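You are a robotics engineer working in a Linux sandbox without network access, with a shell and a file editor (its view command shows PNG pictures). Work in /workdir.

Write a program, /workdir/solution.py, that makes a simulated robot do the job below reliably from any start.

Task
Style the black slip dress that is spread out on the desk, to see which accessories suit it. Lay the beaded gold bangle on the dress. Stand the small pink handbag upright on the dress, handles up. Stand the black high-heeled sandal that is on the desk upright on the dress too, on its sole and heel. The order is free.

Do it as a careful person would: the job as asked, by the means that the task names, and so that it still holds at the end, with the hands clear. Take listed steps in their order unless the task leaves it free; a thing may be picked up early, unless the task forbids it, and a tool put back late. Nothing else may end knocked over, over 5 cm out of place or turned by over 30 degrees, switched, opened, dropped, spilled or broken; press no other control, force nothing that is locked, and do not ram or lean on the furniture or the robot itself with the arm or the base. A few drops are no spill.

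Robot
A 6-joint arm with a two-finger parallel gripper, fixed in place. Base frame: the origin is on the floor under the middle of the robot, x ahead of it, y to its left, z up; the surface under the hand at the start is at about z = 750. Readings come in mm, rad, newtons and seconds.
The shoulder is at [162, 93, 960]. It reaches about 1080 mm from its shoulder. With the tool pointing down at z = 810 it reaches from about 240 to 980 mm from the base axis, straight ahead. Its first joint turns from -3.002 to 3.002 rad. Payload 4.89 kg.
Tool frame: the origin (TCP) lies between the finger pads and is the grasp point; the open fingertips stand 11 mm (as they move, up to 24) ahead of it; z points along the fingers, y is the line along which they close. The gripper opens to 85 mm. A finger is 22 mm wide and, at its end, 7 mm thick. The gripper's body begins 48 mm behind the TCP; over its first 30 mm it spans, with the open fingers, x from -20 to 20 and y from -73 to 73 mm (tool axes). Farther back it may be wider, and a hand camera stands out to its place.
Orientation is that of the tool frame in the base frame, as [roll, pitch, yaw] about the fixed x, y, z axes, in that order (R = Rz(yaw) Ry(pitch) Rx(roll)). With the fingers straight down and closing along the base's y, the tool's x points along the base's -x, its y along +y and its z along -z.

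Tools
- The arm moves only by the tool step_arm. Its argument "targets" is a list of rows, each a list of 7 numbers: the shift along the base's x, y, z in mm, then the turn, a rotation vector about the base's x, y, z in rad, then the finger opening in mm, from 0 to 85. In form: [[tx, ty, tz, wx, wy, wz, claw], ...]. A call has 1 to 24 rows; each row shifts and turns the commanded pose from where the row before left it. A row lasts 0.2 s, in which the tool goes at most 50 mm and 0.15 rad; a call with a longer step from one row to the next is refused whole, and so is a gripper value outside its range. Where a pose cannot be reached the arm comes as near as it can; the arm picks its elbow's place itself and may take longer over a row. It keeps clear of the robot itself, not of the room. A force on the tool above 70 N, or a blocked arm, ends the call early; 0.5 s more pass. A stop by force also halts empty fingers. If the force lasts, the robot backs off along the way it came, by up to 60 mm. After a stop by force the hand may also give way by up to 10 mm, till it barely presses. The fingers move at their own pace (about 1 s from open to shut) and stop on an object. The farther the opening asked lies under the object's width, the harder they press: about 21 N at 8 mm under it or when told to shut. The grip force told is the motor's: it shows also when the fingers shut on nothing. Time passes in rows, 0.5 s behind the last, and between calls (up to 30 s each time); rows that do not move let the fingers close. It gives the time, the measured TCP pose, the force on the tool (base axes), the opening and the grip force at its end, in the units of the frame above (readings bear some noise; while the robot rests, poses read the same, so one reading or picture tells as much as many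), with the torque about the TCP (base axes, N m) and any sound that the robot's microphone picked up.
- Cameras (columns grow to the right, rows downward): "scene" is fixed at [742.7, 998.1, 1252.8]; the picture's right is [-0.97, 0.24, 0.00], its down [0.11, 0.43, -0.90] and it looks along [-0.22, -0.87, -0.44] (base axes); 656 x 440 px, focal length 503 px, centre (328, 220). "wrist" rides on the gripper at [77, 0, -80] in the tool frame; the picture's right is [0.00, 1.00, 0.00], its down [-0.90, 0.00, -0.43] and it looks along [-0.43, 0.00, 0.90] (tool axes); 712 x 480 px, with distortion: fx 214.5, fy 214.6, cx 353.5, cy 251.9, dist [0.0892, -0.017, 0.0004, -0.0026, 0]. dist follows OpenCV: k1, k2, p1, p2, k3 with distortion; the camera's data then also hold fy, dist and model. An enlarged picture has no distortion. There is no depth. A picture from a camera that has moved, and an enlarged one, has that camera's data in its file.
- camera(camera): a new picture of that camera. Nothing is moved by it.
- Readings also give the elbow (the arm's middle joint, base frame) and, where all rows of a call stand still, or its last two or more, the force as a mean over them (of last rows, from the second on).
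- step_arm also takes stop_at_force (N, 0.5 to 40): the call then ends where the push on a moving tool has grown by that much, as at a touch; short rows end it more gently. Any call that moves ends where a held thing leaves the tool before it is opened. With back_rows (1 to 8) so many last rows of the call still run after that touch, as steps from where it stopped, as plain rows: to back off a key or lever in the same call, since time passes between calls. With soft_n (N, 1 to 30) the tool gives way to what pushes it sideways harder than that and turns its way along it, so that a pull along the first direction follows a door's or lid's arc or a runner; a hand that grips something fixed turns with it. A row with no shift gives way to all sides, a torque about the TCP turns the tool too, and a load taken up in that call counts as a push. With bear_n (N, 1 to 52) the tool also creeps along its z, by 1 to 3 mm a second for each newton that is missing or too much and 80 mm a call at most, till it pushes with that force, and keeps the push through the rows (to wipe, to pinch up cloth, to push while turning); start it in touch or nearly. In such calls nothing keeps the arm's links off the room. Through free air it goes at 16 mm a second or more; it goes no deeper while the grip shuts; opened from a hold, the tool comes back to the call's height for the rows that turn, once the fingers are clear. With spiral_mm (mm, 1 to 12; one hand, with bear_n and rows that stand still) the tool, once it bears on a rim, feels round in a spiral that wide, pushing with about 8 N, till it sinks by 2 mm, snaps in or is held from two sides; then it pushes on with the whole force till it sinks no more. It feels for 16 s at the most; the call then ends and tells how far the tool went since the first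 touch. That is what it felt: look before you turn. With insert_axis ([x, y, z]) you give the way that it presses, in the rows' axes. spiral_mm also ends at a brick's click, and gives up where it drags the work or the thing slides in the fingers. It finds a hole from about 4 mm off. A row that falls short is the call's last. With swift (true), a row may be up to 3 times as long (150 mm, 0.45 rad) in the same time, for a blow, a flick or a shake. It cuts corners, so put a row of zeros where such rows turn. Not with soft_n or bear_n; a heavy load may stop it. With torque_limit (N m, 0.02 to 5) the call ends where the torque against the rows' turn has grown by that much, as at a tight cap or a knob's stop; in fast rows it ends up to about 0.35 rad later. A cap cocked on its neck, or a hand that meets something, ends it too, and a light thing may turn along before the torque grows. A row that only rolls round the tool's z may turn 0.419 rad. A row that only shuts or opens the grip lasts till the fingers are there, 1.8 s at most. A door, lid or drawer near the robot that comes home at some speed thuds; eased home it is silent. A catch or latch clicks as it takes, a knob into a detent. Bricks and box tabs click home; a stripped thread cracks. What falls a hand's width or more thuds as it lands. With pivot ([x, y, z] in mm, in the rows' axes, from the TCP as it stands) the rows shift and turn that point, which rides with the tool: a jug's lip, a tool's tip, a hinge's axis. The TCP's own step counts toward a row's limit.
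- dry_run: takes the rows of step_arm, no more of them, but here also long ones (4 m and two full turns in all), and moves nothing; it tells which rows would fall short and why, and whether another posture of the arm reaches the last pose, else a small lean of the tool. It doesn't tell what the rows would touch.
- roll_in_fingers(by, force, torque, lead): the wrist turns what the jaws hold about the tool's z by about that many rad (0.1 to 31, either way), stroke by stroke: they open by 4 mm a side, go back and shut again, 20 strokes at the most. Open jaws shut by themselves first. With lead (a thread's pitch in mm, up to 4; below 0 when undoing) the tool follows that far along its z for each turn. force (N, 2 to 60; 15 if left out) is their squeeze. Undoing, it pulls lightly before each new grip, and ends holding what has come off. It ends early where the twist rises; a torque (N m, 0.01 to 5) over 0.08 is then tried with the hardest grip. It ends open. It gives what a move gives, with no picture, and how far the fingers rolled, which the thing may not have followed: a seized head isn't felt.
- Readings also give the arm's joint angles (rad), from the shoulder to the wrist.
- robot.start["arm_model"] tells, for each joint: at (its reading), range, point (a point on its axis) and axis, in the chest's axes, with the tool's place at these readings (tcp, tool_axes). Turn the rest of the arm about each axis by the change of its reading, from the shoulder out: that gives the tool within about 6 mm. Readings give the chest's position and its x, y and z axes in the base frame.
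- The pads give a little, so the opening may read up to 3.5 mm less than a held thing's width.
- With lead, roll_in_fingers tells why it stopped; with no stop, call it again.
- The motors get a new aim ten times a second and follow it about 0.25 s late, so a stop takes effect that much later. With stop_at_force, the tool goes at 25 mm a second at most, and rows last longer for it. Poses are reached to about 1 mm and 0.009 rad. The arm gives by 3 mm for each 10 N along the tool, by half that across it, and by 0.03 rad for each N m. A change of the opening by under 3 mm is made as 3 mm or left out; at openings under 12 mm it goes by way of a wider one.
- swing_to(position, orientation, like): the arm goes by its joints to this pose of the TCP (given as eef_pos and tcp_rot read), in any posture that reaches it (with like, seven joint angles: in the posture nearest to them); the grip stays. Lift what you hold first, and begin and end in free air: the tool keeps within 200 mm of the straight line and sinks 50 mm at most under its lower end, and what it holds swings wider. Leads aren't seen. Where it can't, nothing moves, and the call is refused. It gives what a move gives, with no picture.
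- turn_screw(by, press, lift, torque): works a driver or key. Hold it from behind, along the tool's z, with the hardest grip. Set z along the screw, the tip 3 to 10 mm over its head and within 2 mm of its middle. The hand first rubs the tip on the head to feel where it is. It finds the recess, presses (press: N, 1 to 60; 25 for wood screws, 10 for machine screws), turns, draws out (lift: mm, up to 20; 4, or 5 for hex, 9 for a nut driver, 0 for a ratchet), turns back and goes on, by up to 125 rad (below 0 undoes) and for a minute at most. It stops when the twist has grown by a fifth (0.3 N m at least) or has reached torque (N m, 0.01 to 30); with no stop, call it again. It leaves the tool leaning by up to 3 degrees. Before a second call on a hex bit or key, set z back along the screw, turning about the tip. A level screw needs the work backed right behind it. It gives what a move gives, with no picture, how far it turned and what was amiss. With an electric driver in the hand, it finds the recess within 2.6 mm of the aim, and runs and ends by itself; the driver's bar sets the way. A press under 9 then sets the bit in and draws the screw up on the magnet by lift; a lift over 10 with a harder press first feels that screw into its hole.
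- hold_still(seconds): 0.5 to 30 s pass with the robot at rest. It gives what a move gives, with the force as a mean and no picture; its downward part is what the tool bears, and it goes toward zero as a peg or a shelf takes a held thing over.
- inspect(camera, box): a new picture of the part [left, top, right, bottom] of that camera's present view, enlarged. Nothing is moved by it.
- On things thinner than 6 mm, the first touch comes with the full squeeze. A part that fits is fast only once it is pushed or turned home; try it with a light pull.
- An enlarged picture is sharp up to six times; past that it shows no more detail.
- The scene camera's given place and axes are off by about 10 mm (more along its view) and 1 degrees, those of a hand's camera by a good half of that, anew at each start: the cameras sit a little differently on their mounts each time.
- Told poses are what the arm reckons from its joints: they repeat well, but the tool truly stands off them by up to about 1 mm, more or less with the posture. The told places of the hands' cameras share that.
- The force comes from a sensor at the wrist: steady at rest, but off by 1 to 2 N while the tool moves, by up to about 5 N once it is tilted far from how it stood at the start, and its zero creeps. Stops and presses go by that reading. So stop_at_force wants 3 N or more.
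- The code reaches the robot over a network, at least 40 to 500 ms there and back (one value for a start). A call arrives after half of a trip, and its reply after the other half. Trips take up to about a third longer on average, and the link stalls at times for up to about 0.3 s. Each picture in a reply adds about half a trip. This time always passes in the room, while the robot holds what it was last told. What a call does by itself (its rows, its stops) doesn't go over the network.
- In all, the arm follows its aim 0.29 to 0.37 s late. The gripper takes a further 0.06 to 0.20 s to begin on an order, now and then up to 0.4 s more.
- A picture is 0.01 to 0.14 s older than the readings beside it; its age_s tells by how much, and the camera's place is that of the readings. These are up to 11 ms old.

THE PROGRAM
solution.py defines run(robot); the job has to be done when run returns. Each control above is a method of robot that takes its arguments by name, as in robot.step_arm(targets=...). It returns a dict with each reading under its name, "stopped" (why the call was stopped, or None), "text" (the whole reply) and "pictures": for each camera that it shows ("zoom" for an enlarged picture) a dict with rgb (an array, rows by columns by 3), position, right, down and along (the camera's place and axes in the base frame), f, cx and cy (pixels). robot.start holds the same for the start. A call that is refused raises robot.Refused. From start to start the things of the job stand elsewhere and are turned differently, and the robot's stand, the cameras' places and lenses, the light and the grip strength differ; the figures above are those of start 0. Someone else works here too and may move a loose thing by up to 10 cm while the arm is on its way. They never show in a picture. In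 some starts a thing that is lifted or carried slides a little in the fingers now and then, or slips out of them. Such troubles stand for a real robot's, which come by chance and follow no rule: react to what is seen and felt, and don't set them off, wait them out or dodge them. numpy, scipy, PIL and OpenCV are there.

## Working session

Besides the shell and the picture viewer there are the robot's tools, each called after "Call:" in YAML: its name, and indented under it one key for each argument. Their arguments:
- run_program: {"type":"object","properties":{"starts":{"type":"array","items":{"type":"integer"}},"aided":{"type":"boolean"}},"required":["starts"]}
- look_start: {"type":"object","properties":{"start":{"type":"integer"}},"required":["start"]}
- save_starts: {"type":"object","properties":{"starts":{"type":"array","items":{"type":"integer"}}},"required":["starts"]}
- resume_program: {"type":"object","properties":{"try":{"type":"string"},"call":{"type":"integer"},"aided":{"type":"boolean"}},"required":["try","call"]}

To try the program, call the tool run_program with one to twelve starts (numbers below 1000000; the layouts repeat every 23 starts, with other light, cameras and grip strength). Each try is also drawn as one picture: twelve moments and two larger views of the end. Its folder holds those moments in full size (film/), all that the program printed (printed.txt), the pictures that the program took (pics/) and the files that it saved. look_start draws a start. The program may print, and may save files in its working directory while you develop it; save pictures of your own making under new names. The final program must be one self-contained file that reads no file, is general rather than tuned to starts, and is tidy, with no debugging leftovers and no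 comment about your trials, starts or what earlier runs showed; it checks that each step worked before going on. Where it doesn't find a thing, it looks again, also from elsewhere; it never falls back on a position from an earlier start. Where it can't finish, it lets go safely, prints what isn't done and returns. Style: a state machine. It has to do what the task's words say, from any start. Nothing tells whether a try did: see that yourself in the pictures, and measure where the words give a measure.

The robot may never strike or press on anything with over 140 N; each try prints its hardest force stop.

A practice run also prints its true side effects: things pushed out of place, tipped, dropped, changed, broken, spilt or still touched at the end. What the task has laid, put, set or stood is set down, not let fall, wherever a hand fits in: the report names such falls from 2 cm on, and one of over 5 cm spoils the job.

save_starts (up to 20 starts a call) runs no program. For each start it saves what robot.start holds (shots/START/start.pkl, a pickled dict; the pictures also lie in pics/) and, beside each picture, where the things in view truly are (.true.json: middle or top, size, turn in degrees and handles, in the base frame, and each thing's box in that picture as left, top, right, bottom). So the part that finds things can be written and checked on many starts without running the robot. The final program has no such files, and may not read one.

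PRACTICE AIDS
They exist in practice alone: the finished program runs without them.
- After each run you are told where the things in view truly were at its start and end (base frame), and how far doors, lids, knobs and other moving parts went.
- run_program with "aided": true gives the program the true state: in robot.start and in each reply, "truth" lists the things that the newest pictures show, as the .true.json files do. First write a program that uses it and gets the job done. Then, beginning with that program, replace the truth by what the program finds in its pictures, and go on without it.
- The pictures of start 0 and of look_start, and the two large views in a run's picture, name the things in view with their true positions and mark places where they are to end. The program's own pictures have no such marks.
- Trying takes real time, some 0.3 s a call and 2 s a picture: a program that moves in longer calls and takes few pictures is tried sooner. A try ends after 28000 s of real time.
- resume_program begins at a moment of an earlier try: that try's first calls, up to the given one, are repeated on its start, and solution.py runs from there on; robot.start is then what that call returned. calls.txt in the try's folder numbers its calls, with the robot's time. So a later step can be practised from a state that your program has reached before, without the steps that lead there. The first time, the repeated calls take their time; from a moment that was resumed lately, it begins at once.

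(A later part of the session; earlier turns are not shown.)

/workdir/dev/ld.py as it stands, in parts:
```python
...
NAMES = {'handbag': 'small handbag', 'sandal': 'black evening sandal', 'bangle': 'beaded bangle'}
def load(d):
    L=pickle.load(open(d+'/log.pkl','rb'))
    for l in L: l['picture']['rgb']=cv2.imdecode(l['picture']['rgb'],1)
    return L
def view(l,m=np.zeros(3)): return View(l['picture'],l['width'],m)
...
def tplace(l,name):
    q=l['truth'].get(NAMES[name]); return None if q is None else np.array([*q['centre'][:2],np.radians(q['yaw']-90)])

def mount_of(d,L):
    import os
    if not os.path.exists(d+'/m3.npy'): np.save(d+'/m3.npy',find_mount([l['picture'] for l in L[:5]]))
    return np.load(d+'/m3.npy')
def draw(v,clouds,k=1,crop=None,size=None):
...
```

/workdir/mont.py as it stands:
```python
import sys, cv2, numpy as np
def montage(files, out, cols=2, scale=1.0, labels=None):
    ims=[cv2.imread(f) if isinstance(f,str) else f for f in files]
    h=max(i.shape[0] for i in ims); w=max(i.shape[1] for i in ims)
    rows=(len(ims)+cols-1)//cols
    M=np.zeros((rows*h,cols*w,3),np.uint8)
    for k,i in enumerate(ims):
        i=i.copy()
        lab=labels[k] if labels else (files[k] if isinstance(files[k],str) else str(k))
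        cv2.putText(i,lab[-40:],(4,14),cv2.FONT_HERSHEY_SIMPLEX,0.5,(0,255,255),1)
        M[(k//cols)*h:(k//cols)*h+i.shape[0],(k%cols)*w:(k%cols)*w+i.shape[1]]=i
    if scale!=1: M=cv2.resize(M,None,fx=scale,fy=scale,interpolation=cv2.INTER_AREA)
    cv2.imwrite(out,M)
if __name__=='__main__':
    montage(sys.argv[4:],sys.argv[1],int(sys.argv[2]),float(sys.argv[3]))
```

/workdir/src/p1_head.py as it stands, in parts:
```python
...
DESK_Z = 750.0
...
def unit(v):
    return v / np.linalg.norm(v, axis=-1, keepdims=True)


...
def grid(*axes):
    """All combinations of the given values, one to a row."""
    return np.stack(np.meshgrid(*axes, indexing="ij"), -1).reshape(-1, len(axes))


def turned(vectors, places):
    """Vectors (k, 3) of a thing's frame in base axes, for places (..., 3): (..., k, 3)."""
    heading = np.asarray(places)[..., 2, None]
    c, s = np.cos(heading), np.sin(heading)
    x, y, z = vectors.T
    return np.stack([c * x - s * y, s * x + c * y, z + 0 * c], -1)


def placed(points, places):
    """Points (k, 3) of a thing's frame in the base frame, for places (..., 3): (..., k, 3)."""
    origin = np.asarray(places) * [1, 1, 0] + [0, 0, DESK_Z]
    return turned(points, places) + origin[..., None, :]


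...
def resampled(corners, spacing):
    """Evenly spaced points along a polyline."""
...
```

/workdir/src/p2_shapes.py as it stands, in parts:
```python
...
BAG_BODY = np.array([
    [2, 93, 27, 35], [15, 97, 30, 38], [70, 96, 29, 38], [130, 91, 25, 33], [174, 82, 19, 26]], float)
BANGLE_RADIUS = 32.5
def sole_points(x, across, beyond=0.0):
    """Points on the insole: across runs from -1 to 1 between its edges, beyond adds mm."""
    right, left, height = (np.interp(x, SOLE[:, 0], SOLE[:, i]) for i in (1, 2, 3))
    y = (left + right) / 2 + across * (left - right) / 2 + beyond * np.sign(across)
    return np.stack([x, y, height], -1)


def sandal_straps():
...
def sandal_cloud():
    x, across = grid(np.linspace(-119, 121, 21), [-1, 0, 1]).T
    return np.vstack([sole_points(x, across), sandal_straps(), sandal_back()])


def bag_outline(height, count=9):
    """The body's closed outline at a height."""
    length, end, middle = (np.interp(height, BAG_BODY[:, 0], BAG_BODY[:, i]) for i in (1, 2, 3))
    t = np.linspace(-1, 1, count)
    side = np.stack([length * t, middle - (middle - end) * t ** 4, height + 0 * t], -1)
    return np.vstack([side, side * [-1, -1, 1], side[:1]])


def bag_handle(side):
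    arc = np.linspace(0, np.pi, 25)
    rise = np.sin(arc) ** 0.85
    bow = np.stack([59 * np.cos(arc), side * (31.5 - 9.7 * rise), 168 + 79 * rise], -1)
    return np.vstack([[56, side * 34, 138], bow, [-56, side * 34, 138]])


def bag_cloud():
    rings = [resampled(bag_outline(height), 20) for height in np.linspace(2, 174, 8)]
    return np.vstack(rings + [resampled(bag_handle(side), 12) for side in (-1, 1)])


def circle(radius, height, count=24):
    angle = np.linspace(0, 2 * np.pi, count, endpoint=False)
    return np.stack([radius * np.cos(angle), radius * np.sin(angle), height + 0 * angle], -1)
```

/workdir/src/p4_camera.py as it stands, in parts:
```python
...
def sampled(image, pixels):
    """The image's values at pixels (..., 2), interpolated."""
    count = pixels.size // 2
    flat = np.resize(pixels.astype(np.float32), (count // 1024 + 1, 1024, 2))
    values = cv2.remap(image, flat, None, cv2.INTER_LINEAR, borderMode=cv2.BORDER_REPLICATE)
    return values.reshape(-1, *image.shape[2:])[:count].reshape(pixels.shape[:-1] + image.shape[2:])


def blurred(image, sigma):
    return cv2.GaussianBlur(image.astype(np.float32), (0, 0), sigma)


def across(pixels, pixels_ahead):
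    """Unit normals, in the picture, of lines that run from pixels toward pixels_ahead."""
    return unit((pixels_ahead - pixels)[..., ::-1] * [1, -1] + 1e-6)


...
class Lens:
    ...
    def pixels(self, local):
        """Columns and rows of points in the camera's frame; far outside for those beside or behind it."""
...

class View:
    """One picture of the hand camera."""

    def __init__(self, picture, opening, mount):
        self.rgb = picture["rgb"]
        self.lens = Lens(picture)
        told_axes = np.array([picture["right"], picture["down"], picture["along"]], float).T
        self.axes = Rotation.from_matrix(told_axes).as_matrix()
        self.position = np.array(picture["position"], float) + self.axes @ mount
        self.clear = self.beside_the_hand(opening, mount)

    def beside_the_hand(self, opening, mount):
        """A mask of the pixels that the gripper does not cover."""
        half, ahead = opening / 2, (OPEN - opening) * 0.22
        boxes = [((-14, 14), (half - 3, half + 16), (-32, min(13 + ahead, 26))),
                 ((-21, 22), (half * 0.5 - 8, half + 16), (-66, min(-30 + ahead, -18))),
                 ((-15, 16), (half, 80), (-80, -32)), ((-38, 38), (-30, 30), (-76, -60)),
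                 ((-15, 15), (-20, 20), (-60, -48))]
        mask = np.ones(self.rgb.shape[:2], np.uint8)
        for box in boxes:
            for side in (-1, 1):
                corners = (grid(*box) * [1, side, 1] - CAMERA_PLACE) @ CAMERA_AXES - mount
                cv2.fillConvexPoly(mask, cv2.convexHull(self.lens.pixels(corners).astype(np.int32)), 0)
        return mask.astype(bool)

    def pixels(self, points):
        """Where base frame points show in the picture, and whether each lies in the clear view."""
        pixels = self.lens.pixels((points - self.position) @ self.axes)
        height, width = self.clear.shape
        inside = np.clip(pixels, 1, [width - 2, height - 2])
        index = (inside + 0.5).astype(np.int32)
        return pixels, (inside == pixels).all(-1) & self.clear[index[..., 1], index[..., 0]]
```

View /workdir/v/a.png

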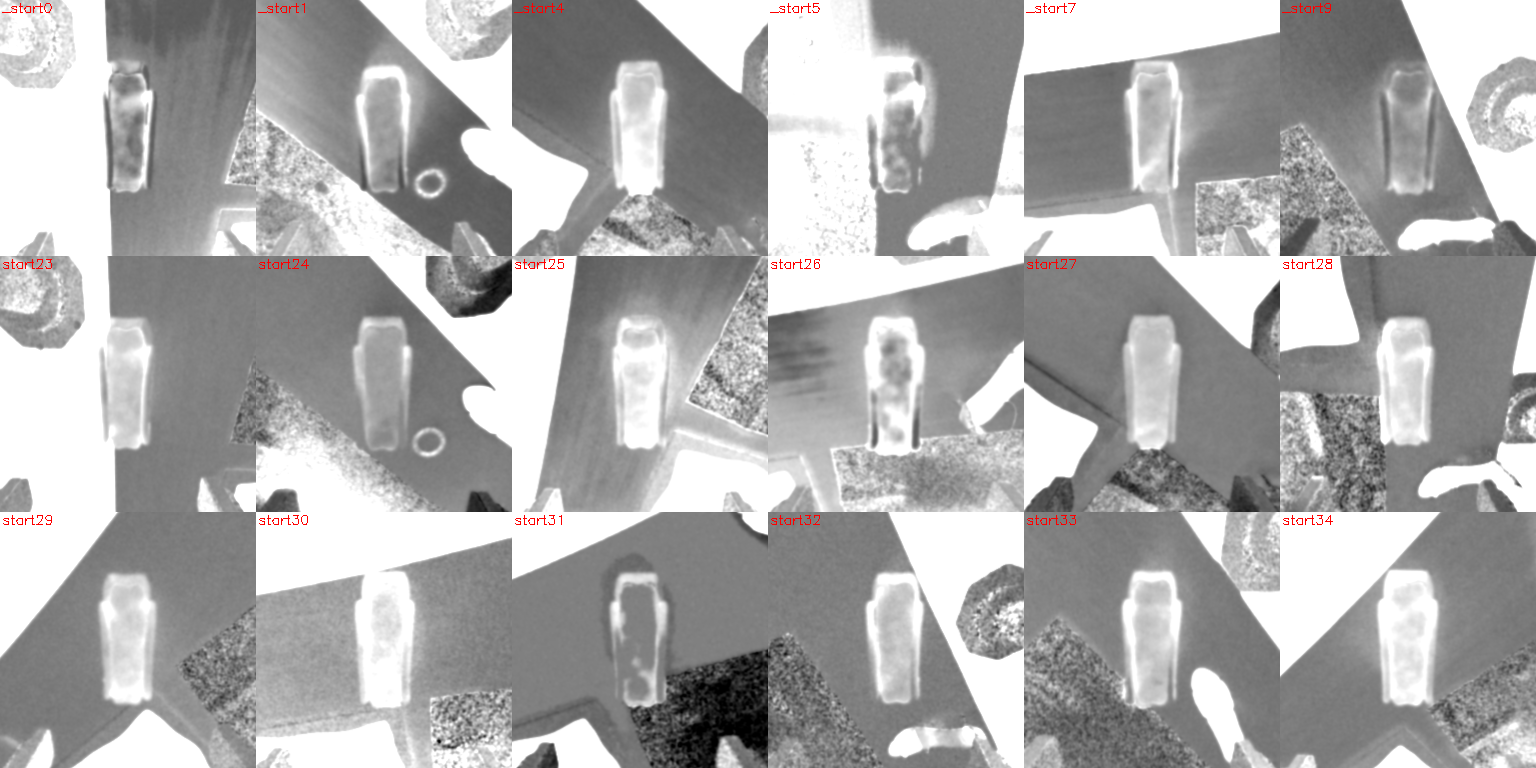

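View /workdir/v/b.png

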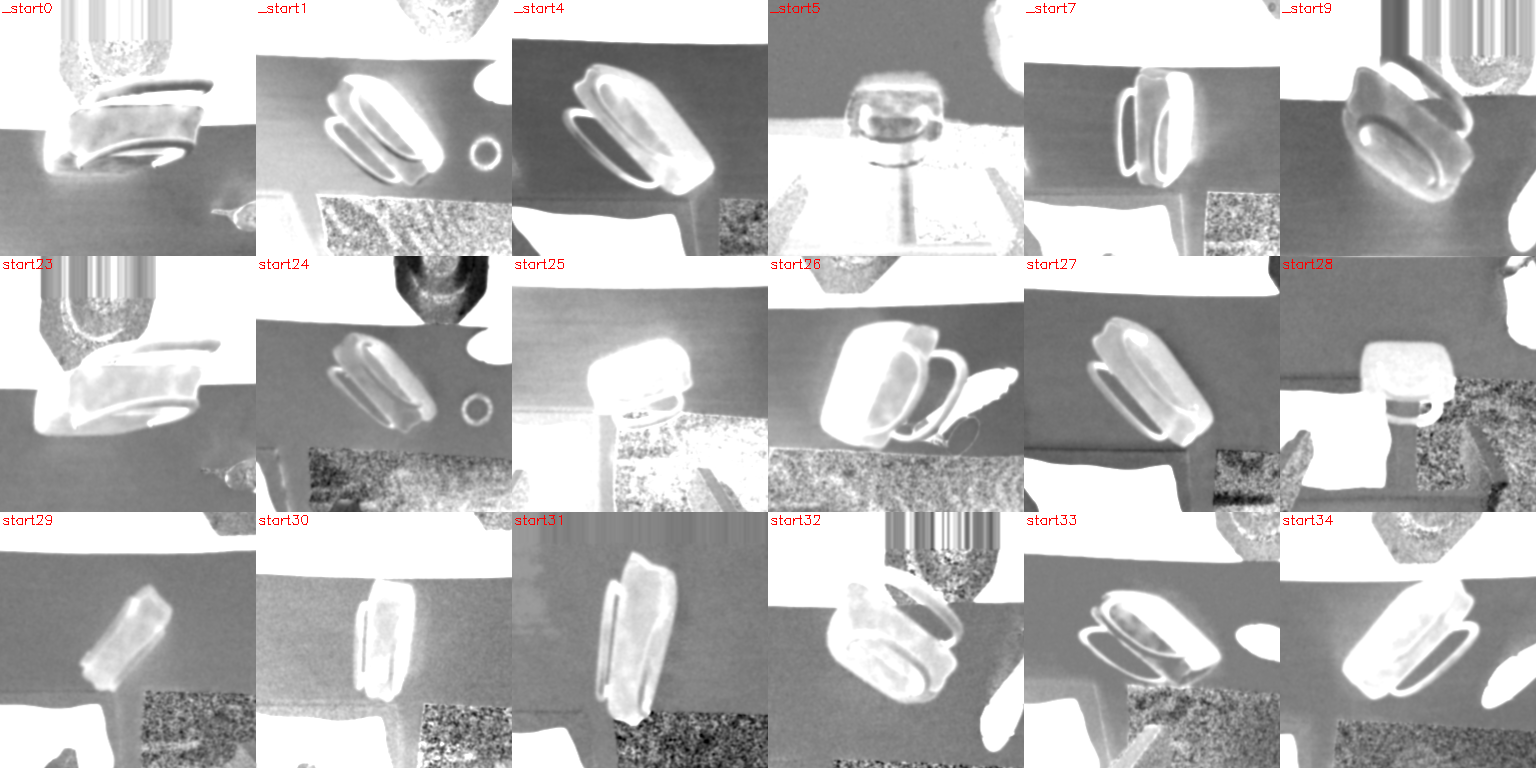

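```bash
cd /workdir/dev; cat > t7.py <<'E'
from ld import *
np.set_printoptions(precision=2,suppress=True,linewidth=200)
D=sorted(glob.glob('/workdir/runs/005_start*'))+sorted(glob.glob('/workdir/runs/007_start*'))
def feats(v):
    lg=np.log(blurred(v.rgb,0.8)+12)
    cells=grid(np.arange(430,1150,10.),np.arange(-450,600,10.),[750])
    uv,ok=v.pixels(cells); c=sampled(lg,uv[ok])
    c=c[(c.min(1)>np.percentile(c.min(1),95)-0.3)]
    w=c.mean(0); lg=lg-w
    return np.dstack([lg[...,0]-lg[...,1],lg[...,1]-lg[...,2],lg.mean(2)])
x,ac=grid([-70,-50,-30,-10,50,60,105],[-.4,0,.4]).T
PT={'sandal':sole_points(x,ac),'bangle':circle(32.5,10,40),'handbag':bag_cloud()*[.85,.6,.95]}
for d in D:
    L=load(d); m=mount_of(d,L); S={}
    for l in L:
        if l['tag'].split()[0] not in('survey','before','high','hover','after','overview'): continue
        v=view(l,m); f=feats(v)
        for n,P in PT.items():
            p=tplace(l,n)
            if p is None or np.linalg.norm(p[:2]-v.position[:2])>260 or l['truth'][NAMES[n]]['tilt']>8: continue
            uv,ok=v.pixels(placed(P,p)); S.setdefault((n,p[0]>720),[]).append(sampled(f,uv)[ok])
    print(d[-7:])
    for k in sorted(S):
        a=np.vstack(S[k]); print('   ',k[0][:4],int(k[1]),'a',np.percentile(a[:,0],[10,50,90]),'b',np.percentile(a[:,1],[10,50,90]),'l',np.percentile(a[:,2],[10,50,90]))
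E
python3 t7.py > t7.txt; for n in hand sand bang; do grep $n t7.txt | sort -k2,2 -s; done
```

```text
    hand 0 a [-0.01  0.05  0.12] b [0.01 0.02 0.04] l [-0.14 -0.01  0.03]
    hand 0 a [-0.03  0.03  0.13] b [0.01 0.03 0.05] l [-0.24  0.03  0.09]
    hand 0 a [0.05 0.09 0.12] b [0.03 0.05 0.06] l [-0.13 -0.01  0.09]
    hand 0 a [-0.02  0.01  0.09] b [-0.    0.03  0.05] l [-0.07 -0.01  0.02]
    hand 1 a [0.08 0.11 0.17] b [-0.    0.02  0.04] l [-0.48 -0.2  -0.07]
    sand 0 a [0.21 0.25 0.28] b [0.21 0.25 0.27] l [-0.49 -0.32 -0.25]
    sand 0 a [0.19 0.23 0.26] b [0.24 0.27 0.29] l [-0.42 -0.3  -0.2 ]
    sand 0 a [0.22 0.27 0.3 ] b [0.18 0.21 0.24] l [-0.53 -0.4  -0.24]
    bang 0 a [0.04 0.09 0.13] b [0.2  0.26 0.35] l [-0.43 -0.28 -0.11]
    bang 0 a [0.06 0.1  0.15] b [0.15 0.25 0.39] l [-0.58 -0.4  -0.23]
    bang 0 a [0.07 0.1  0.13] b [0.15 0.21 0.31] l [-0.41 -0.25 -0.13]
    bang 0 a [0.02 0.08 0.14] b [0.11 0.19 0.33] l [-0.34 -0.16 -0.06]Traceback (most recent call last):
  File "/workdir/dev/t7.py", line 24, in <module>
    a=np.vstack(S[k]); print('   ',k[0][:4],int(k[1]),'a',np.percentile(a[:,0],[10,50,90]),'b',np.percentile(a[:,1],[10,50,90]),'l',np.percentile(a[:,2],[10,50,90]))
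                                                          ~~~~~~~~~~~~~^^^^^^^^^^^^^^^^^^^
    return _quantile_unchecked(
        a, q, axis, out, overwrite_input, method, keepdims, weights)
    return _ureduce(a,
                    func=_quantile_ureduce_func,
    ...<5 lines>...
                    overwrite_input=overwrite_input,
                    method=method)
    r = func(a, **kwargs)
    result = _quantile(arr,
                       quantiles=q,
    ...<2 lines>...
                       out=out,
                       weights=wgt)
    slices_having_nans = np.isnan(arr[-1, ...])
                                  ~~~^^^^^^^^^
IndexError: index -1 is out of bounds for axis 0 with size 0
```

```bash
cd /workdir/dev; cat > t8.py <<'E'
from ld import *
D=sorted(glob.glob('/workdir/runs/007_start*'))
rows=[]
for n,tag,S in (('bangle','survey',64),('bangle','hover bangle',160),('bangle','after bangle',80),('sandal','high sandal',200),('sandal','after sandal',160),('handbag','after handbag',220)):
  tiles=[]
  for d in D:
    L=load(d); m=mount_of(d,L); best=None
    for l in L:
        if l['tag']!=tag or tplace(l,n) is None: continue
        v=view(l,m); P=placed({'bangle':circle(32,8),'sandal':sandal_cloud(),'handbag':bag_cloud()}[n],tplace(l,n))
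        uv,ok=v.pixels(P); sc=ok.mean()-np.linalg.norm(v.position[:2]-P.mean(0)[:2])/2000
        if best is None or sc>best[0]: best=(sc,v,uv)
    if best is None: tiles.append(np.zeros((150,130,3),np.uint8)); continue
    _,v,uv=best;c=(uv.min(0)+uv.max(0))/2
    im=cv2.resize(cv2.getRectSubPix(v.rgb[...,::-1].copy(),(S*130//150,S),tuple(map(float,c))),(130,150),interpolation=cv2.INTER_CUBIC); tiles.append(im)
  rows.append(np.hstack(tiles))
cv2.imwrite('/workdir/v/a.png',np.vstack(rows))
E
python3 t8.py
```

```text
(no output)
```

View /workdir/v/a.png

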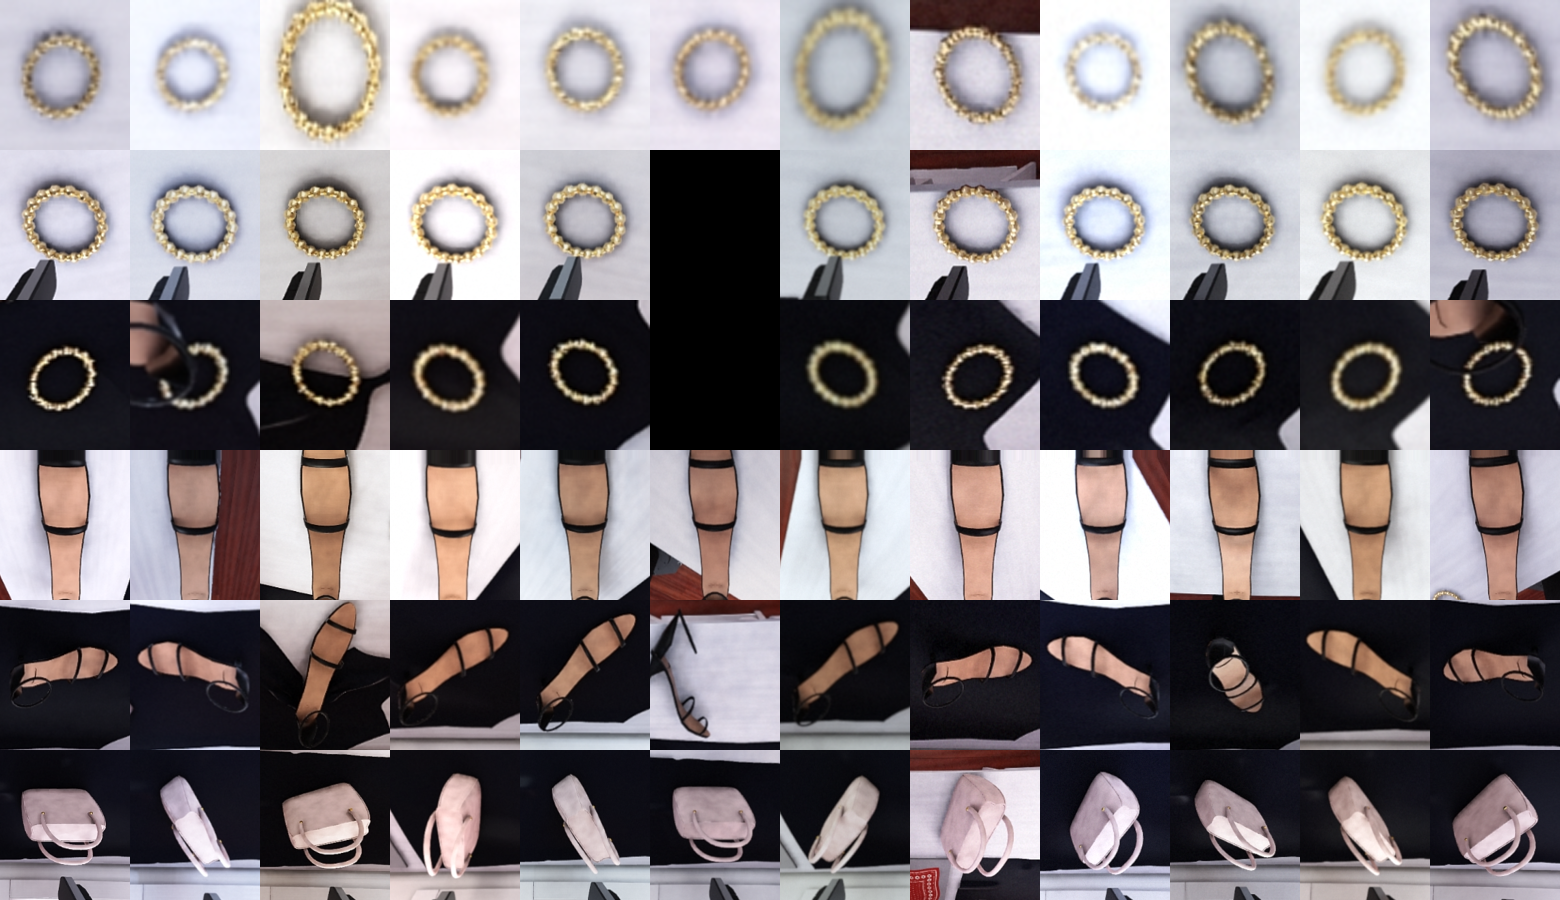

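```bash
cd /workdir/dev; sed -i 's/a=np.vstack(S\[k\]); print/a=np.vstack(S[k])\n        if len(a): print/' t7.py; python3 t7.py > t7.txt; for n in hand sand bang; do grep $n t7.txt | sort -k2,2 -s; done
```

```text
    hand 0 a [-0.01  0.05  0.12] b [0.01 0.02 0.04] l [-0.14 -0.01  0.03]
    hand 0 a [-0.03  0.03  0.13] b [0.01 0.03 0.05] l [-0.24  0.03  0.09]
    hand 0 a [0.05 0.09 0.12] b [0.03 0.05 0.06] l [-0.13 -0.01  0.09]
    hand 0 a [-0.02  0.01  0.09] b [-0.    0.03  0.05] l [-0.07 -0.01  0.02]
    hand 0 a [0.03 0.05 0.16] b [0.02 0.03 0.03] l [-0.23  0.04  0.12]
    hand 0 a [-0.01  0.02  0.05] b [0.01 0.02 0.03] l [0.02 0.06 0.1 ]
    hand 0 a [0.06 0.07 0.12] b [0.   0.02 0.02] l [-0.22 -0.04  0.01]
    hand 0 a [0.01 0.02 0.07] b [-0.03  0.02  0.05] l [-0.12  0.05  0.08]
    hand 0 a [0.06 0.1  0.14] b [0.03 0.04 0.05] l [-0.29 -0.14 -0.03]
    hand 0 a [0.03 0.07 0.14] b [0.01 0.03 0.03] l [-0.16  0.03  0.07]
    hand 0 a [0.04 0.06 0.08] b [0.01 0.02 0.04] l [-0.1   0.    0.07]
    hand 0 a [0.05 0.08 0.1 ] b [-0.    0.01  0.03] l [-0.2  -0.06  0.01]
    hand 0 a [0.06 0.07 0.13] b [0.01 0.04 0.05] l [-0.14 -0.06 -0.  ]
    hand 0 a [0.08 0.11 0.15] b [-0.01  0.    0.02] l [-0.32 -0.12 -0.06]
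    hand 0 a [0.   0.06 0.11] b [-0.05 -0.    0.02] l [-0.25  0.01  0.04]
    hand 0 a [0.03 0.06 0.11] b [0.   0.01 0.02] l [-0.17  0.    0.04]
    hand 0 a [0.03 0.06 0.14] b [0.01 0.02 0.03] l [-0.35 -0.03  0.02]
    hand 0 a [0.07 0.09 0.14] b [0.01 0.02 0.04] l [-0.28 -0.06 -0.01]
    hand 1 a [0.08 0.11 0.17] b [-0.    0.02  0.04] l [-0.48 -0.2  -0.07]
    hand 1 a [0.05 0.11 0.14] b [0.   0.02 0.03] l [-0.49 -0.3   0.  ]
    hand 1 a [0.02 0.06 0.09] b [-0.03 -0.01  0.04] l [-0.22 -0.08  0.11]
    hand 1 a [0.01 0.09 0.12] b [0.02 0.03 0.05] l [-0.37 -0.15  0.07]
    hand 1 a [0.02 0.09 0.17] b [0.01 0.02 0.04] l [-0.34 -0.07  0.08]
    hand 1 a [0.05 0.07 0.1 ] b [0.01 0.02 0.04] l [-0.29 -0.08  0.05]
    hand 1 a [0.07 0.08 0.1 ] b [0.   0.02 0.03] l [-0.34 -0.12 -0.02]
    hand 1 a [0.05 0.07 0.1 ] b [0.03 0.04 0.06] l [-0.23 -0.05  0.04]
    hand 1 a [0.06 0.11 0.14] b [-0.01  0.01  0.02] l [-0.44 -0.19 -0.01]
    hand 1 a [-0.    0.08  0.13] b [-0.06 -0.03  0.03] l [-0.39 -0.08  0.05]
    hand 1 a [0.04 0.11 0.15] b [-0.02 -0.    0.02] l [-0.62 -0.39 -0.01]
    hand 1 a [0.03 0.12 0.17] b [0.02 0.03 0.04] l [-0.51 -0.3   0.04]
    hand 1 a [0.08 0.13 0.18] b [0.01 0.03 0.04] l [-0.57 -0.3   0.  ]
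    sand 0 a [0.21 0.25 0.28] b [0.21 0.25 0.27] l [-0.49 -0.32 -0.25]
    sand 0 a [0.19 0.23 0.26] b [0.24 0.27 0.29] l [-0.42 -0.3  -0.2 ]
    sand 0 a [0.22 0.27 0.3 ] b [0.18 0.21 0.24] l [-0.53 -0.4  -0.24]
    sand 0 a [0.06 0.24 0.32] b [0.18 0.22 0.26] l [-0.43 -0.24 -0.09]
    sand 0 a [0.28 0.35 0.39] b [0.19 0.22 0.24] l [-0.86 -0.52 -0.38]
    sand 0 a [0.19 0.24 0.29] b [0.16 0.2  0.22] l [-0.47 -0.31 -0.16]
    sand 0 a [0.23 0.25 0.27] b [0.17 0.2  0.22] l [-0.44 -0.34 -0.24]
    sand 0 a [0.17 0.2  0.22] b [0.12 0.16 0.18] l [-0.4  -0.25 -0.19]
    sand 0 a [0.22 0.26 0.29] b [0.23 0.26 0.27] l [-0.66 -0.44 -0.32]
    sand 0 a [0.22 0.25 0.28] b [0.22 0.25 0.26] l [-0.44 -0.34 -0.23]
    sand 0 a [0.2  0.24 0.27] b [0.17 0.21 0.24] l [-0.48 -0.37 -0.27]
    sand 0 a [0.24 0.27 0.31] b [0.15 0.17 0.2 ] l [-0.56 -0.44 -0.33]
    sand 0 a [0.21 0.23 0.25] b [0.21 0.23 0.25] l [-0.44 -0.33 -0.27]
    sand 0 a [0.21 0.25 0.27] b [0.15 0.18 0.2 ] l [-0.43 -0.3  -0.23]
    sand 0 a [0.19 0.22 0.26] b [0.09 0.12 0.16] l [-0.54 -0.38 -0.27]
    sand 0 a [0.14 0.23 0.3 ] b [0.14 0.19 0.23] l [-0.59 -0.32 -0.07]
    sand 0 a [0.23 0.25 0.27] b [0.22 0.24 0.26] l [-0.51 -0.38 -0.29]
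    sand 0 a [0.24 0.27 0.3 ] b [0.17 0.19 0.21] l [-0.46 -0.38 -0.28]
    sand 1 a [0.22 0.24 0.27] b [0.17 0.18 0.2 ] l [-0.44 -0.32 -0.23]
    sand 1 a [0.23 0.25 0.26] b [0.13 0.15 0.17] l [-0.42 -0.35 -0.27]
    sand 1 a [0.27 0.3  0.32] b [0.24 0.25 0.27] l [-0.56 -0.51 -0.42]
    sand 1 a [0.24 0.28 0.31] b [0.22 0.24 0.25] l [-0.47 -0.39 -0.24]
    sand 1 a [0.21 0.24 0.28] b [0.21 0.22 0.23] l [-0.48 -0.35 -0.25]
    sand 1 a [0.26 0.29 0.3 ] b [0.23 0.25 0.26] l [-0.49 -0.42 -0.34]
    sand 1 a [0.23 0.26 0.29] b [0.14 0.17 0.2 ] l [-0.48 -0.42 -0.34]
    sand 1 a [0.2  0.22 0.24] b [0.11 0.13 0.14] l [-0.42 -0.28 -0.23]
    sand 1 a [0.12 0.21 0.27] b [0.12 0.15 0.18] l [-0.91 -0.37 -0.09]
    sand 1 a [0.24 0.27 0.29] b [0.22 0.25 0.27] l [-0.52 -0.44 -0.37]
    sand 1 a [0.23 0.25 0.3 ] b [0.16 0.19 0.21] l [-0.64 -0.36 -0.29]
    bang 0 a [0.04 0.09 0.13] b [0.2  0.26 0.35] l [-0.43 -0.28 -0.11]
    bang 0 a [0.06 0.1  0.15] b [0.15 0.25 0.39] l [-0.58 -0.4  -0.23]
    bang 0 a [0.07 0.1  0.13] b [0.15 0.21 0.31] l [-0.41 -0.25 -0.13]
    bang 0 a [0.02 0.08 0.14] b [0.11 0.19 0.33] l [-0.34 -0.16 -0.06]
    bang 0 a [0.04 0.09 0.14] b [0.13 0.23 0.33] l [-0.47 -0.28 -0.14]
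    bang 0 a [0.05 0.07 0.11] b [0.19 0.23 0.31] l [-0.34 -0.21 -0.1 ]
    bang 0 a [0.04 0.09 0.13] b [0.05 0.22 0.32] l [-0.55 -0.34 -0.17]
    bang 0 a [0.03 0.05 0.1 ] b [0.09 0.18 0.28] l [-0.26 -0.13 -0.03]
    bang 0 a [0.03 0.06 0.1 ] b [0.13 0.22 0.33] l [-0.32 -0.17 -0.06]
    bang 0 a [0.03 0.08 0.12] b [0.07 0.19 0.29] l [-0.51 -0.29 -0.16]
    bang 0 a [0.04 0.07 0.11] b [0.11 0.19 0.28] l [-0.33 -0.23 -0.13]
    bang 0 a [0.05 0.07 0.1 ] b [0.04 0.1  0.17] l [-0.49 -0.32 -0.26]
    bang 0 a [0.03 0.06 0.09] b [0.13 0.19 0.27] l [-0.27 -0.17 -0.08]
    bang 0 a [0.06 0.09 0.12] b [0.15 0.21 0.3 ] l [-0.45 -0.29 -0.15]
    bang 0 a [0.   0.04 0.08] b [0.02 0.1  0.2 ] l [-0.33 -0.2  -0.1 ]
    bang 0 a [0.04 0.08 0.14] b [0.1  0.19 0.34] l [-0.53 -0.27 -0.08]
    bang 0 a [0.05 0.07 0.1 ] b [0.14 0.2  0.28] l [-0.34 -0.22 -0.12]
    bang 0 a [0.06 0.09 0.12] b [0.14 0.23 0.29] l [-0.42 -0.27 -0.16]
    bang 1 a [0.05 0.08 0.1 ] b [0.23 0.27 0.3 ] l [-0.66 -0.51 -0.4 ]
    bang 1 a [0.04 0.08 0.14] b [0.2  0.25 0.34] l [-1.33 -0.65 -0.28]
    bang 1 a [0.01 0.04 0.08] b [0.12 0.18 0.22] l [-1.13 -0.26 -0.12]
    bang 1 a [0.05 0.1  0.16] b [0.22 0.27 0.36] l [-0.72 -0.43 -0.22]
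    bang 1 a [0.03 0.07 0.16] b [0.2  0.26 0.39] l [-1.55 -0.85 -0.25]
    bang 1 a [0.06 0.09 0.16] b [0.22 0.27 0.34] l [-1.16 -0.55 -0.23]
    bang 1 a [0.03 0.06 0.09] b [0.23 0.27 0.31] l [-0.45 -0.29 -0.18]
    bang 1 a [0.05 0.08 0.12] b [0.17 0.21 0.29] l [-0.98 -0.46 -0.27]
    bang 1 a [0.04 0.05 0.09] b [0.12 0.16 0.21] l [-0.98 -0.39 -0.24]
    bang 1 a [0.07 0.11 0.16] b [0.21 0.26 0.34] l [-1.31 -0.87 -0.42]
    bang 1 a [0.05 0.07 0.11] b [0.18 0.22 0.27] l [-0.53 -0.41 -0.29]
    bang 1 a [0.03 0.06 0.09] b [0.18 0.22 0.25] l [-1.01 -0.45 -0.25]
```

```bash
cd /workdir; python3 - <<'E'
import re
s=open('src/p4_camera.py').read()
s=s.replace('''        self.clear = self.beside_the_hand(opening, mount)

''','''        self.clear = self.beside_the_hand(opening, mount)
        self.red, self.yellow, self.light = self.against_the_desk()
        self.maps = {}

    def against_the_desk(self):
        """Redness, yellowness and lightness as log ratios, all zero on the white desk."""
        logs = np.log(blurred(self.rgb, 0.8) + 12)
        pixels, seen = self.pixels(grid(np.arange(430, 1150, 10), np.arange(-500, 600, 10), [DESK_Z]))
        if seen.any():
            colours = sampled(logs, pixels[seen])
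            logs -= colours[colours.min(1) > np.percentile(colours.min(1), 95) - 0.3].mean(0)
        return logs[..., 0] - logs[..., 1], logs[..., 1] - logs[..., 2], logs.mean(2)

    def feature(self, name, blur):
        """A map of how well each pixel shows a colour, or the map of edges, blurred by so many pixels."""
        blur = round(blur * 2) / 2
        if (name, blur) not in self.maps:
            self.maps[name, blur] = (blurred(self.feature(name, 0), blur) if blur
                                     else FEATURES[name](self.red, self.yellow, self.light))
        return self.maps[name, blur]

''')
s=s.replace('''class View:''','''def ramp(values, zero, one):
    return np.clip((values - zero) / (one - zero), 0, 1)


def pink(red, yellow, light):
    return (ramp(red, -0.01, 0.06) * ramp(red, 0.3, 0.2) * ramp(yellow, 0.13, 0.07)
            * ramp(light, -1.0, -0.6))


def tan(red, yellow, light):
    return (ramp(red + yellow, 0.17, 0.3) * ramp(red, 0.6, 0.45) * ramp(red - yellow, -0.2, -0.1)
            * ramp(yellow, 0.04, 0.1) * ramp(light, -1.3, -0.9))


def gold(red, yellow, light):
    return ramp(yellow - 0.9 * red, 0.02, 0.12) * ramp(light, -1.7, -1.2)


def black(red, yellow, light):
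    return ramp(light, -0.6, -1.2) * ramp(red, 0.4, 0.25)


def edges(red, yellow, light):
    """Cosine and sine of twice the direction across each edge, scaled by how clear the edge is."""
    lit = np.exp(np.minimum(light, 0))
    channels = np.dstack([light, 2.5 * lit * red, 1.5 * lit * yellow])
    dx, dy = (cv2.Sobel(channels, cv2.CV_32F, i, 1 - i) / 8 for i in (1, 0))
    field = np.dstack([(dx * dx - dy * dy).sum(2), 2 * (dx * dy).sum(2)])
    strength = np.sqrt(np.linalg.norm(field, axis=2)) + 1e-6
    crest = strength / cv2.dilate(strength, np.ones((3, 3)))
    return field * (crest ** 2 / strength / (strength + 0.012 / np.sqrt(lit)))[..., None]


FEATURES = {"pink": pink, "tan": tan, "gold": gold, "black": black, "edges": edges}


class View:''')
open('src/p4_camera.py','w').write(s)
s=open('src/p5_vision.py').read()
s+='''# ---------------------------------------------------------------- finding the things

@dataclass
class Lines:
    """Short pieces of the lines that a thing shows."""
    points: np.ndarray
    tangents: np.ndarray
    normals: np.ndarray     # a piece shows only toward this side; zero if it always shows
    offsets: np.ndarray     # from a tube's middle to its outline

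    @staticmethod
    def along(corners, spacing, radius=0.0, normal=(0, 0, 0)):
        line = resampled(corners, spacing)
        points, tangents = (line[1:] + line[:-1]) / 2, unit(line[1:] - line[:-1])
        return Lines.joined([Lines(points, tangents, points * 0 + normal, np.full(len(points), offset))
                             for offset in {-radius, radius}])

    @staticmethod
    def joined(parts):
        return Lines(*(np.concatenate(field) for field in zip(*(vars(part).values() for part in parts))))


@dataclass
class Look:
    """What a thing looks like, in its own frame."""
    colour: str
    inside: np.ndarray      # points that show the colour
    outside: np.ndarray     # points that do not
    lines: Lines
    period: float           # of its heading; 0 if that does not show
    step: float             # of the coarsest search

    def colour_fit(self, view, places, blur):
        image = view.feature(self.colour, blur)
        pixels, seen = view.pixels(placed(np.vstack([self.inside, self.outside]), places))
        values, count = sampled(image, pixels) * seen, len(self.inside)
        fit = values[:, :count].mean(1)
        if len(self.outside):
            fit -= values[:, count:].mean(1)
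        return fit, seen.mean(1)

    def line_fit(self, view, places, blur):
        points, tangents = placed(self.lines.points, places), turned(self.lines.tangents, places)
        rays = unit(view.position - points)
        sideways = np.cross(tangents, rays)
        length = np.linalg.norm(sideways, axis=-1)
        points = points + sideways * (self.lines.offsets / (length + 1e-6))[..., None]
        pixels, seen = view.pixels(points)
        x, y = across(pixels, view.pixels(points + tangents)[0]).transpose(2, 0, 1)
        field = sampled(view.feature("edges", blur), pixels)
        weights = length * ((turned(self.lines.normals, places) * rays).sum(-1) >= 0)
        match = field[..., 0] * (x * x - y * y) + field[..., 1] * 2 * x * y
        return (1 + blur / 2) * (match * weights * seen).sum(1) / weights.sum(1)

    def fit(self, views, places, step):
        """How well the views show the thing at each place, give or take a step."""
        total, seen_total = np.zeros(len(places)), np.zeros(len(places))
        for view in views:
            distance = view.position[2] - DESK_Z - self.inside[:, 2].mean()
            blur = np.clip(0.45 * step * view.lens.focal[0] / distance, 0.5, 8)
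            fit, seen = self.colour_fit(view, places, blur)
            total += fit
            shown = seen > 0
            if step < self.step:
                total[shown] += self.line_fit(view, places[shown], blur)
            seen_total += seen
        return total / np.maximum(seen_total, 0.3 + 0.3 * len(views))

    def search(self, views, low, high):
        """The best place between two corners of the desk and its fit, by a narrowing beam search."""
        step = np.array([1, 1, 0.026 if self.period else 0]) * self.step
        headings = np.arange(0, self.period - 0.1, step[2]) if self.period else [0]
        places = grid(np.arange(low[0], high[0], step[0]), np.arange(low[1], high[1], step[1]), headings)
        for beam in (150, 40, 10, 3, 2):
            best = places[np.argsort(-self.fit(views, places, step[0]))[:beam]]
            step = step / 2
            places = best[:, None] + grid(*[[-1, 0, 1]] * 3) * step
            places = np.unique(places.reshape(-1, 3).round(6), axis=0)
        fits = self.fit(views, places, step[0])
        return places[np.argmax(fits)], fits.max()


def bag_look():
    lines = [Lines.along(bag_outline(174), 12)]
    foot = bag_outline(5)
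    for side in (-1, 1):
        flip = np.array([side, side, 1])
        lines += [Lines.along(bag_handle(side)[2:-2], 12, radius=5.0),
                  Lines.along(foot[:9] * flip, 14, normal=(0, side, 0)),
                  Lines.along(foot[8:10] * flip, 14, normal=(side, 0, 0))]
        for end in (-1, 1):
            seam = BAG_BODY[1:, [1, 2, 0]] * [end, side, 1]
            lines += [Lines.along(seam, 24, normal=(0, side, 0.1)), Lines.along(seam, 24, normal=(end, 0, 0.1))]
    inside = grid([-72, -36, 0, 36, 72], [-14, 14], [15, 95, 170])
    return Look("pink", inside, np.zeros((0, 3)), Lines.joined(lines), period=np.pi, step=20)


def sandal_look():
    x = np.array([-100, -80, -60, -40, -20, 0, 40, 58, 102], float)
    inside = sole_points(*grid(x, [-0.6, 0.6]).T)
    outside = np.vstack([sole_points(*grid(x, [-1, 1]).T, beyond=9), [[131, 5, 7]], sandal_straps()[3::4]])
    rim = np.linspace(-100, 121, 30)
    lines = [Lines.along(sole_points(rim, side + 0 * rim, -1.0), 10) for side in (-1, 1)]
    lines += [Lines.along(strap, 12, radius=3.0) for strap in np.split(sandal_straps(), 2)]
    return Look("tan", inside, outside, Lines.joined(lines), period=2 * np.pi, step=20)


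def bangle_look():
    ring = circle(BANGLE_RADIUS, 8)
    outside = np.vstack([circle(15, 4, 6), circle(52, 4, 12)])
    return Look("gold", ring, outside, Lines.along(np.vstack([ring, ring[:1]]), 10, radius=5.5), period=0, step=10)


'''
open('src/p5_vision.py','w').write(s)
E
cd dev; cat > ev.py <<'E'
from ld import *
from multiprocessing import Pool
D=sorted(glob.glob('/workdir/runs/005_start*'))+sorted(glob.glob('/workdir/runs/007_start*'))
LK={'handbag':bag_look(),'sandal':sandal_look(),'bangle':bangle_look()}
def err(p,t,lk):
    d=p[:2]-t[:2]; c,s=np.cos(t[2]),np.sin(t[2])
    h=0 if not lk.period else np.degrees((p[2]-t[2]+lk.period/2)%lk.period-lk.period/2)
    return np.array([c*d[0]+s*d[1],-s*d[0]+c*d[1],h])
def job(d):
    L=load(d); m=mount_of(d,L); out=d[-7:]
    V=[view(l,m) for l in L if l['tag']=='survey']
    for n,lk in LK.items():
        t=[tplace(l,n) for l in L if l['tag']=='survey' and tplace(l,n) is not None][-1]
        t0=time.time(); p,f=lk.search(V,(380,-620),(1150,620)); 
        out+=f' | {n[:4]} {err(p,t,lk)} {f:.2f} {time.time()-t0:.1f}s'
    return out
if __name__=='__main__':
    for o in Pool(2).map(job,D): print(o)
E
python3 ev.py
```

```text
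_start0 | hand [ 659.2 -603.3    2.2] 1.00 1.2s | sand [ 2.2  1.7 -0.3] 1.21 1.2s | bang [ 4.6 -0.1  0. ] 1.37 0.3s
_start1 | hand [729.  244.4  52.2] 0.96 1.1s | sand [4.  4.7 0.1] 1.30 1.1s | bang [3.  0.3 0. ] 1.18 0.3s
_start4 | hand [7.7 0.8 0.2] 1.34 0.9s | sand [2.1 3.3 0.4] 1.26 1.1s | bang [ 4.3 -1.3  0. ] 1.37 0.3s
_start5 | hand [-870.7  268.3  -29.4] 1.02 1.3s | sand [-2.6  1.3  0.2] 1.15 1.2s | bang [-2.9  5.3  0. ] 1.35 0.4s
_start7 | hand [-199.9 -966.6  -79.8] 0.99 1.0s | sand [ 3.5  4.2 -0.2] 1.29 1.2s | bang [ 3.  -2.8  0. ] 1.39 0.3s
_start9 | hand [846.3  68.8  28.4] 0.93 1.1s | sand [ 0.9  2.1 -0.1] 1.59 1.2s | bang [-1.1  2.5  0. ] 1.61 0.3s
start23 | hand [-3.2  3.  -0.6] 1.34 0.9s | sand [ 0.5  0.3 -1.2] 1.12 1.2s | bang [5.4 2.6 0. ] 1.37 0.2s
start24 | hand [-1.1 -0.7  1. ] 1.04 1.1s | sand [ 1.   0.9 -0.9] 1.17 1.2s | bang [-0.  -2.4  0. ] 1.15 0.4s
start25 | hand [3.8 0.2 1.8] 1.38 1.3s | sand [ 4.  -2.5  0.9] 1.45 1.2s | bang [ 2.4 -2.9  0. ] 1.52 0.3s
start26 | hand [-1.9  2.6 -0.5] 1.24 1.2s | sand [-3.9  1.8  0.6] 1.33 1.2s | bang [2.7 6.9 0. ] 1.42 0.3s
start27 | hand [0.4 1.6 1.2] 1.27 0.9s | sand [7.2 4.8 0.4] 1.27 1.2s | bang [ 5.6 -1.8  0. ] 1.56 0.3s
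start28 | hand [ 2.3 -2.1 -0.5] 1.41 1.1s | sand [-2.5  0.5  1.2] 1.48 1.2s | bang [1.9 6.  0. ] 1.51 0.3s
start29 | hand [-0.9 -0.1 -0.1] 1.29 0.9s | sand [1.5 3.7 0.2] 1.33 1.2s | bang [-5.  -2.1  0. ] 1.65 0.3s
start30 | hand [ 2.2 -2.2  0.6] 1.36 1.0s | sand [ 2.6  1.2 -0.2] 1.15 1.2s | bang [-1.4 -3.1  0. ] 1.47 0.3s
start31 | hand [ 4.8  2.9 -0.6] 1.20 1.2s | sand [ 6.9 -1.1  0.3] 1.24 1.2s | bang [-8.5 -0.1  0. ] 0.96 0.3s
start32 | hand [-3.  -0.3 -1.4] 1.40 0.8s | sand [ 0.7 -5.4 -1.1] 1.55 1.2s | bang [-4.9 -4.4  0. ] 1.45 0.3s
start33 | hand [-0.  -1.6  0.6] 1.22 1.2s | sand [ 2.6 -0.2 -1.5] 1.30 1.2s | bang [ 0.6 -0.7  0. ] 1.67 0.3s
start34 | hand [3.9 0.3 0.7] 1.37 1.1s | sand [-1.8 -0.2 -0.4] 1.48 1.1s | bang [-0.4 -2.4  0. ] 1.46 0.3s
```

```bash
cd /workdir; python3 - <<'E'
s=open('src/p5_vision.py').read()
a=s.index('    def colour_fit'); b=s.index('    def line_fit')
s=s[:a]+'''    def beside_the_body(self, view, places):
        """Which of the outside points the body neither hides nor stands behind."""
        if self.body is None:
            return np.ones((len(places), len(self.outside)))
        away = view.position - places * [1, 1, 0] - [0, 0, DESK_Z]
        c, s = np.cos(places[:, 2]), np.sin(places[:, 2])
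        eye = np.stack([c * away[:, 0] + s * away[:, 1], c * away[:, 1] - s * away[:, 0], away[:, 2]], -1)
        low, high = ((corner - self.outside) / (eye[:, None] - self.outside + 1e-6) for corner in self.body)
        return np.minimum(low, high).max(-1) > np.maximum(low, high).min(-1)

    def colour_fit(self, view, places, blur):
        pixels, seen = view.pixels(placed(np.vstack([self.inside, self.outside]), places))
        values = sampled(view.feature(self.colour, blur), pixels)
        count = len(self.inside)
        beside = self.beside_the_body(view, places) * seen[:, count:]
        around = (values[:, count:] * beside).sum(1) / np.maximum(beside.sum(1), 1)
        return ((values[:, :count] - around[:, None]) * seen[:, :count]).mean(1), seen[:, :count].mean(1)

'''+s[b:]
s=s.replace('''    step: float             # of the coarsest search
''','''    step: float             # of the coarsest search
    body: np.ndarray = None  # two corners of the box round a solid thing
''')
s=s.replace('''    return Look("pink", inside, np.zeros((0, 3)), Lines.joined(lines), period=np.pi, step=20)''','''    around = np.vstack([grid([-60, 0, 60], [-58, 58]), grid([-118, 118], [-20, 20])])
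    outside = np.vstack([np.c_[around, np.full(len(around), height)] for height in (0, 85, 170)])
    return Look("pink", inside, outside, Lines.joined(lines), period=np.pi, step=20,
                body=np.array([[-102, -43, 0], [102, 43, 180]]))''')
open('src/p5_vision.py','w').write(s)
E
cd dev; python3 ev.py
```

```text
_start0 | hand [ 614.9 -632.6    1.2] 0.77 1.8s | sand [ 2.2  1.7 -0.3] 1.20 1.1s | bang [ 4.6 -0.1  0. ] 1.37 0.3s
_start1 | hand [633.5 257.5  48.5] 0.74 1.8s | sand [4.  4.7 0.1] 1.33 1.1s | bang [3.  0.6 0. ] 1.19 0.3s
_start4 | hand [8.  1.3 0.2] 1.22 1.4s | sand [2.1 3.3 0.4] 1.30 1.1s | bang [ 4.3 -1.3  0. ] 1.37 0.3s
_start5 | hand [-882.5  228.8    4.1] 0.93 1.8s | sand [-2.6  1.3  0.2] 1.20 1.2s | bang [-2.9  5.3  0. ] 1.35 0.3s
_start7 | hand [-220.6 -963.2  -82.6] 0.81 1.7s | sand [ 3.5  4.2 -0.2] 1.26 1.2s | bang [ 3.  -2.8  0. ] 1.39 0.3s
_start9 | hand [15.2 -6.   3.2] 0.80 1.5s | sand [ 0.9  1.5 -0.1] 1.61 1.2s | bang [-1.4  3.7  0. ] 1.62 0.3s
start23 | hand [-3.2  3.  -0.6] 1.24 1.4s | sand [ 0.5  0.3 -1.2] 1.12 1.1s | bang [5.4 2.6 0. ] 1.37 0.3s
start24 | hand [-1.1 -0.7  0.1] 0.97 1.9s | sand [ 1.6  0.9 -0.9] 1.21 1.0s | bang [-0.  -2.4  0. ] 1.15 0.3s
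start25 | hand [-443.9 -418.8  -15. ] 0.90 1.8s | sand [ 4.  -2.5  0.9] 1.42 1.3s | bang [ 2.4 -2.9  0. ] 1.52 0.3s
start26 | hand [-1.2  2.7 -0.2] 0.98 1.9s | sand [-3.9  1.8  0.6] 1.33 1.1s | bang [2.7 6.9 0. ] 1.44 0.4s
start27 | hand [-1.7  0.8  0.2] 1.25 1.5s | sand [7.2 4.8 0.4] 1.24 1.1s | bang [ 5.6 -1.8  0. ] 1.58 0.3s
start28 | hand [ 1.  -2.1  0.4] 1.30 1.7s | sand [-2.5  0.5  1.2] 1.52 1.3s | bang [1.9 6.  0. ] 1.51 0.2s
start29 | hand [-0.9 -0.1 -0.1] 1.16 1.2s | sand [1.5 3.7 0.2] 1.29 0.9s | bang [-5.  -2.1  0. ] 1.65 0.2s
start30 | hand [ 1.  -2.4  0.6] 0.87 1.3s | sand [ 2.6  1.2 -0.2] 1.15 0.9s | bang [-1.4 -3.4  0. ] 1.48 0.2s
start31 | hand [4.7 1.5 2.9] 1.15 1.4s | sand [ 6.9 -1.1  0.3] 1.20 1.0s | bang [-8.5 -0.1  0. ] 0.99 0.2s
start32 | hand [-3.  -0.3 -1.4] 1.28 1.1s | sand [ 0.7 -5.4 -1.1] 1.63 0.9s | bang [-5.1 -4.2  0. ] 1.45 0.2s
start33 | hand [-0.  -1.6  0.6] 1.06 1.4s | sand [ 2.6 -0.2 -1.5] 1.30 0.9s | bang [ 0.7 -0.4  0. ] 1.64 0.2s
start34 | hand [ 3.5  0.7 -1.2] 1.12 1.3s | sand [-1.6  0.7 -1.3] 1.51 0.9s | bang [-0.4 -2.4  0. ] 1.42 0.2s
```

```bash
cd /workdir/dev; cat > t9.py <<'E'
from ev import *
rows=[]
for d in ['005_start0','005_start5','007_start25']:
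    d='/workdir/runs/'+d
    L=load(d); m=mount_of(d,L); S=[l for l in L if l['tag']=='survey']; V=[view(l,m) for l in S]; lk=LK['handbag']
    t=[tplace(l,'handbag') for l in S if tplace(l,'handbag') is not None][-1]
    p,f=lk.search(V,(380,-620),(1150,620)); p2,f2=lk.search(V,t[:2]-30,t[:2]+30); print(d,p,f,p2,f2)
    for q in (p,p2): print([ (np.round([x[0] for x in lk.colour_fit(v,q[None],.5)],2).tolist(), round(float(lk.line_fit(v,q[None],.5)[0]),2)) for v in V])
    rows.append(np.hstack([cv2.resize(draw(v,[(placed(bag_cloud(),p),(255,0,0))]),(356,240),interpolation=cv2.INTER_AREA) for v in V[:5]]))
    rows.append(np.hstack([cv2.resize(cv2.cvtColor((v.feature('pink',0)*255).astype(np.uint8),cv2.COLOR_GRAY2BGR),(356,240),interpolation=cv2.INTER_AREA) for v in V[:5]]))
cv2.imwrite('/workdir/v/a.png',np.vstack(rows))
E
python3 t9.py | sed 's/\([0-9]\.[0-9][0-9]\)[0-9]*/\1/g'
```

```text
/workdir/runs/005_start0 [1070.6  396.9    1.6] 0.76 [ 438.6 -214.9    1.6] 0.75
[([0.63, 0.73], 0.03), ([0.0, 0.0], 0.0), ([0.0, 0.0], 0.0), ([0.94, 1.0], 0.02), ([0.45, 0.93], -0.02)]
[([0.49, 1.0], 0.31), ([-0.02, 1.0], 0.4), ([0.63, 1.0], 0.36), ([0.0, 0.0], 0.0), ([0.16, 0.27], 0.12)]
/workdir/runs/005_start5 [918.1 504.4   1.6] 0.93 [ 651.5 -361.5    1.5] 0.53
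[([0.42, 0.47], 0.03), ([0.0, 0.0], 0.0), ([0.74, 0.8], 0.04), ([0.76, 0.83], 0.06), ([0.21, 0.37], 0.05)]
[([0.55, 1.0], 0.03), ([0.15, 1.0], 0.02), ([0.51, 1.0], 0.24), ([0.0, 0.0], 0.0), ([0.15, 0.2], 0.07)]
/workdir/runs/007_start25 [1152.5 -629.4    1.6] 0.90 [ 609.5 -343.5    1.9] 0.65
[([0.15, 0.2], 0.03), ([0.71, 0.9], 0.08), ([0.0, 0.0], 0.0), ([0.67, 0.73], 0.02), ([0.0, 0.0], 0.0)]
[([0.01, 0.1], 0.06), ([0.02, 0.27], 0.06), ([0.17, 1.0], 0.38), ([0.32, 1.0], 0.37), ([0.48, 1.0], 0.35)]
```

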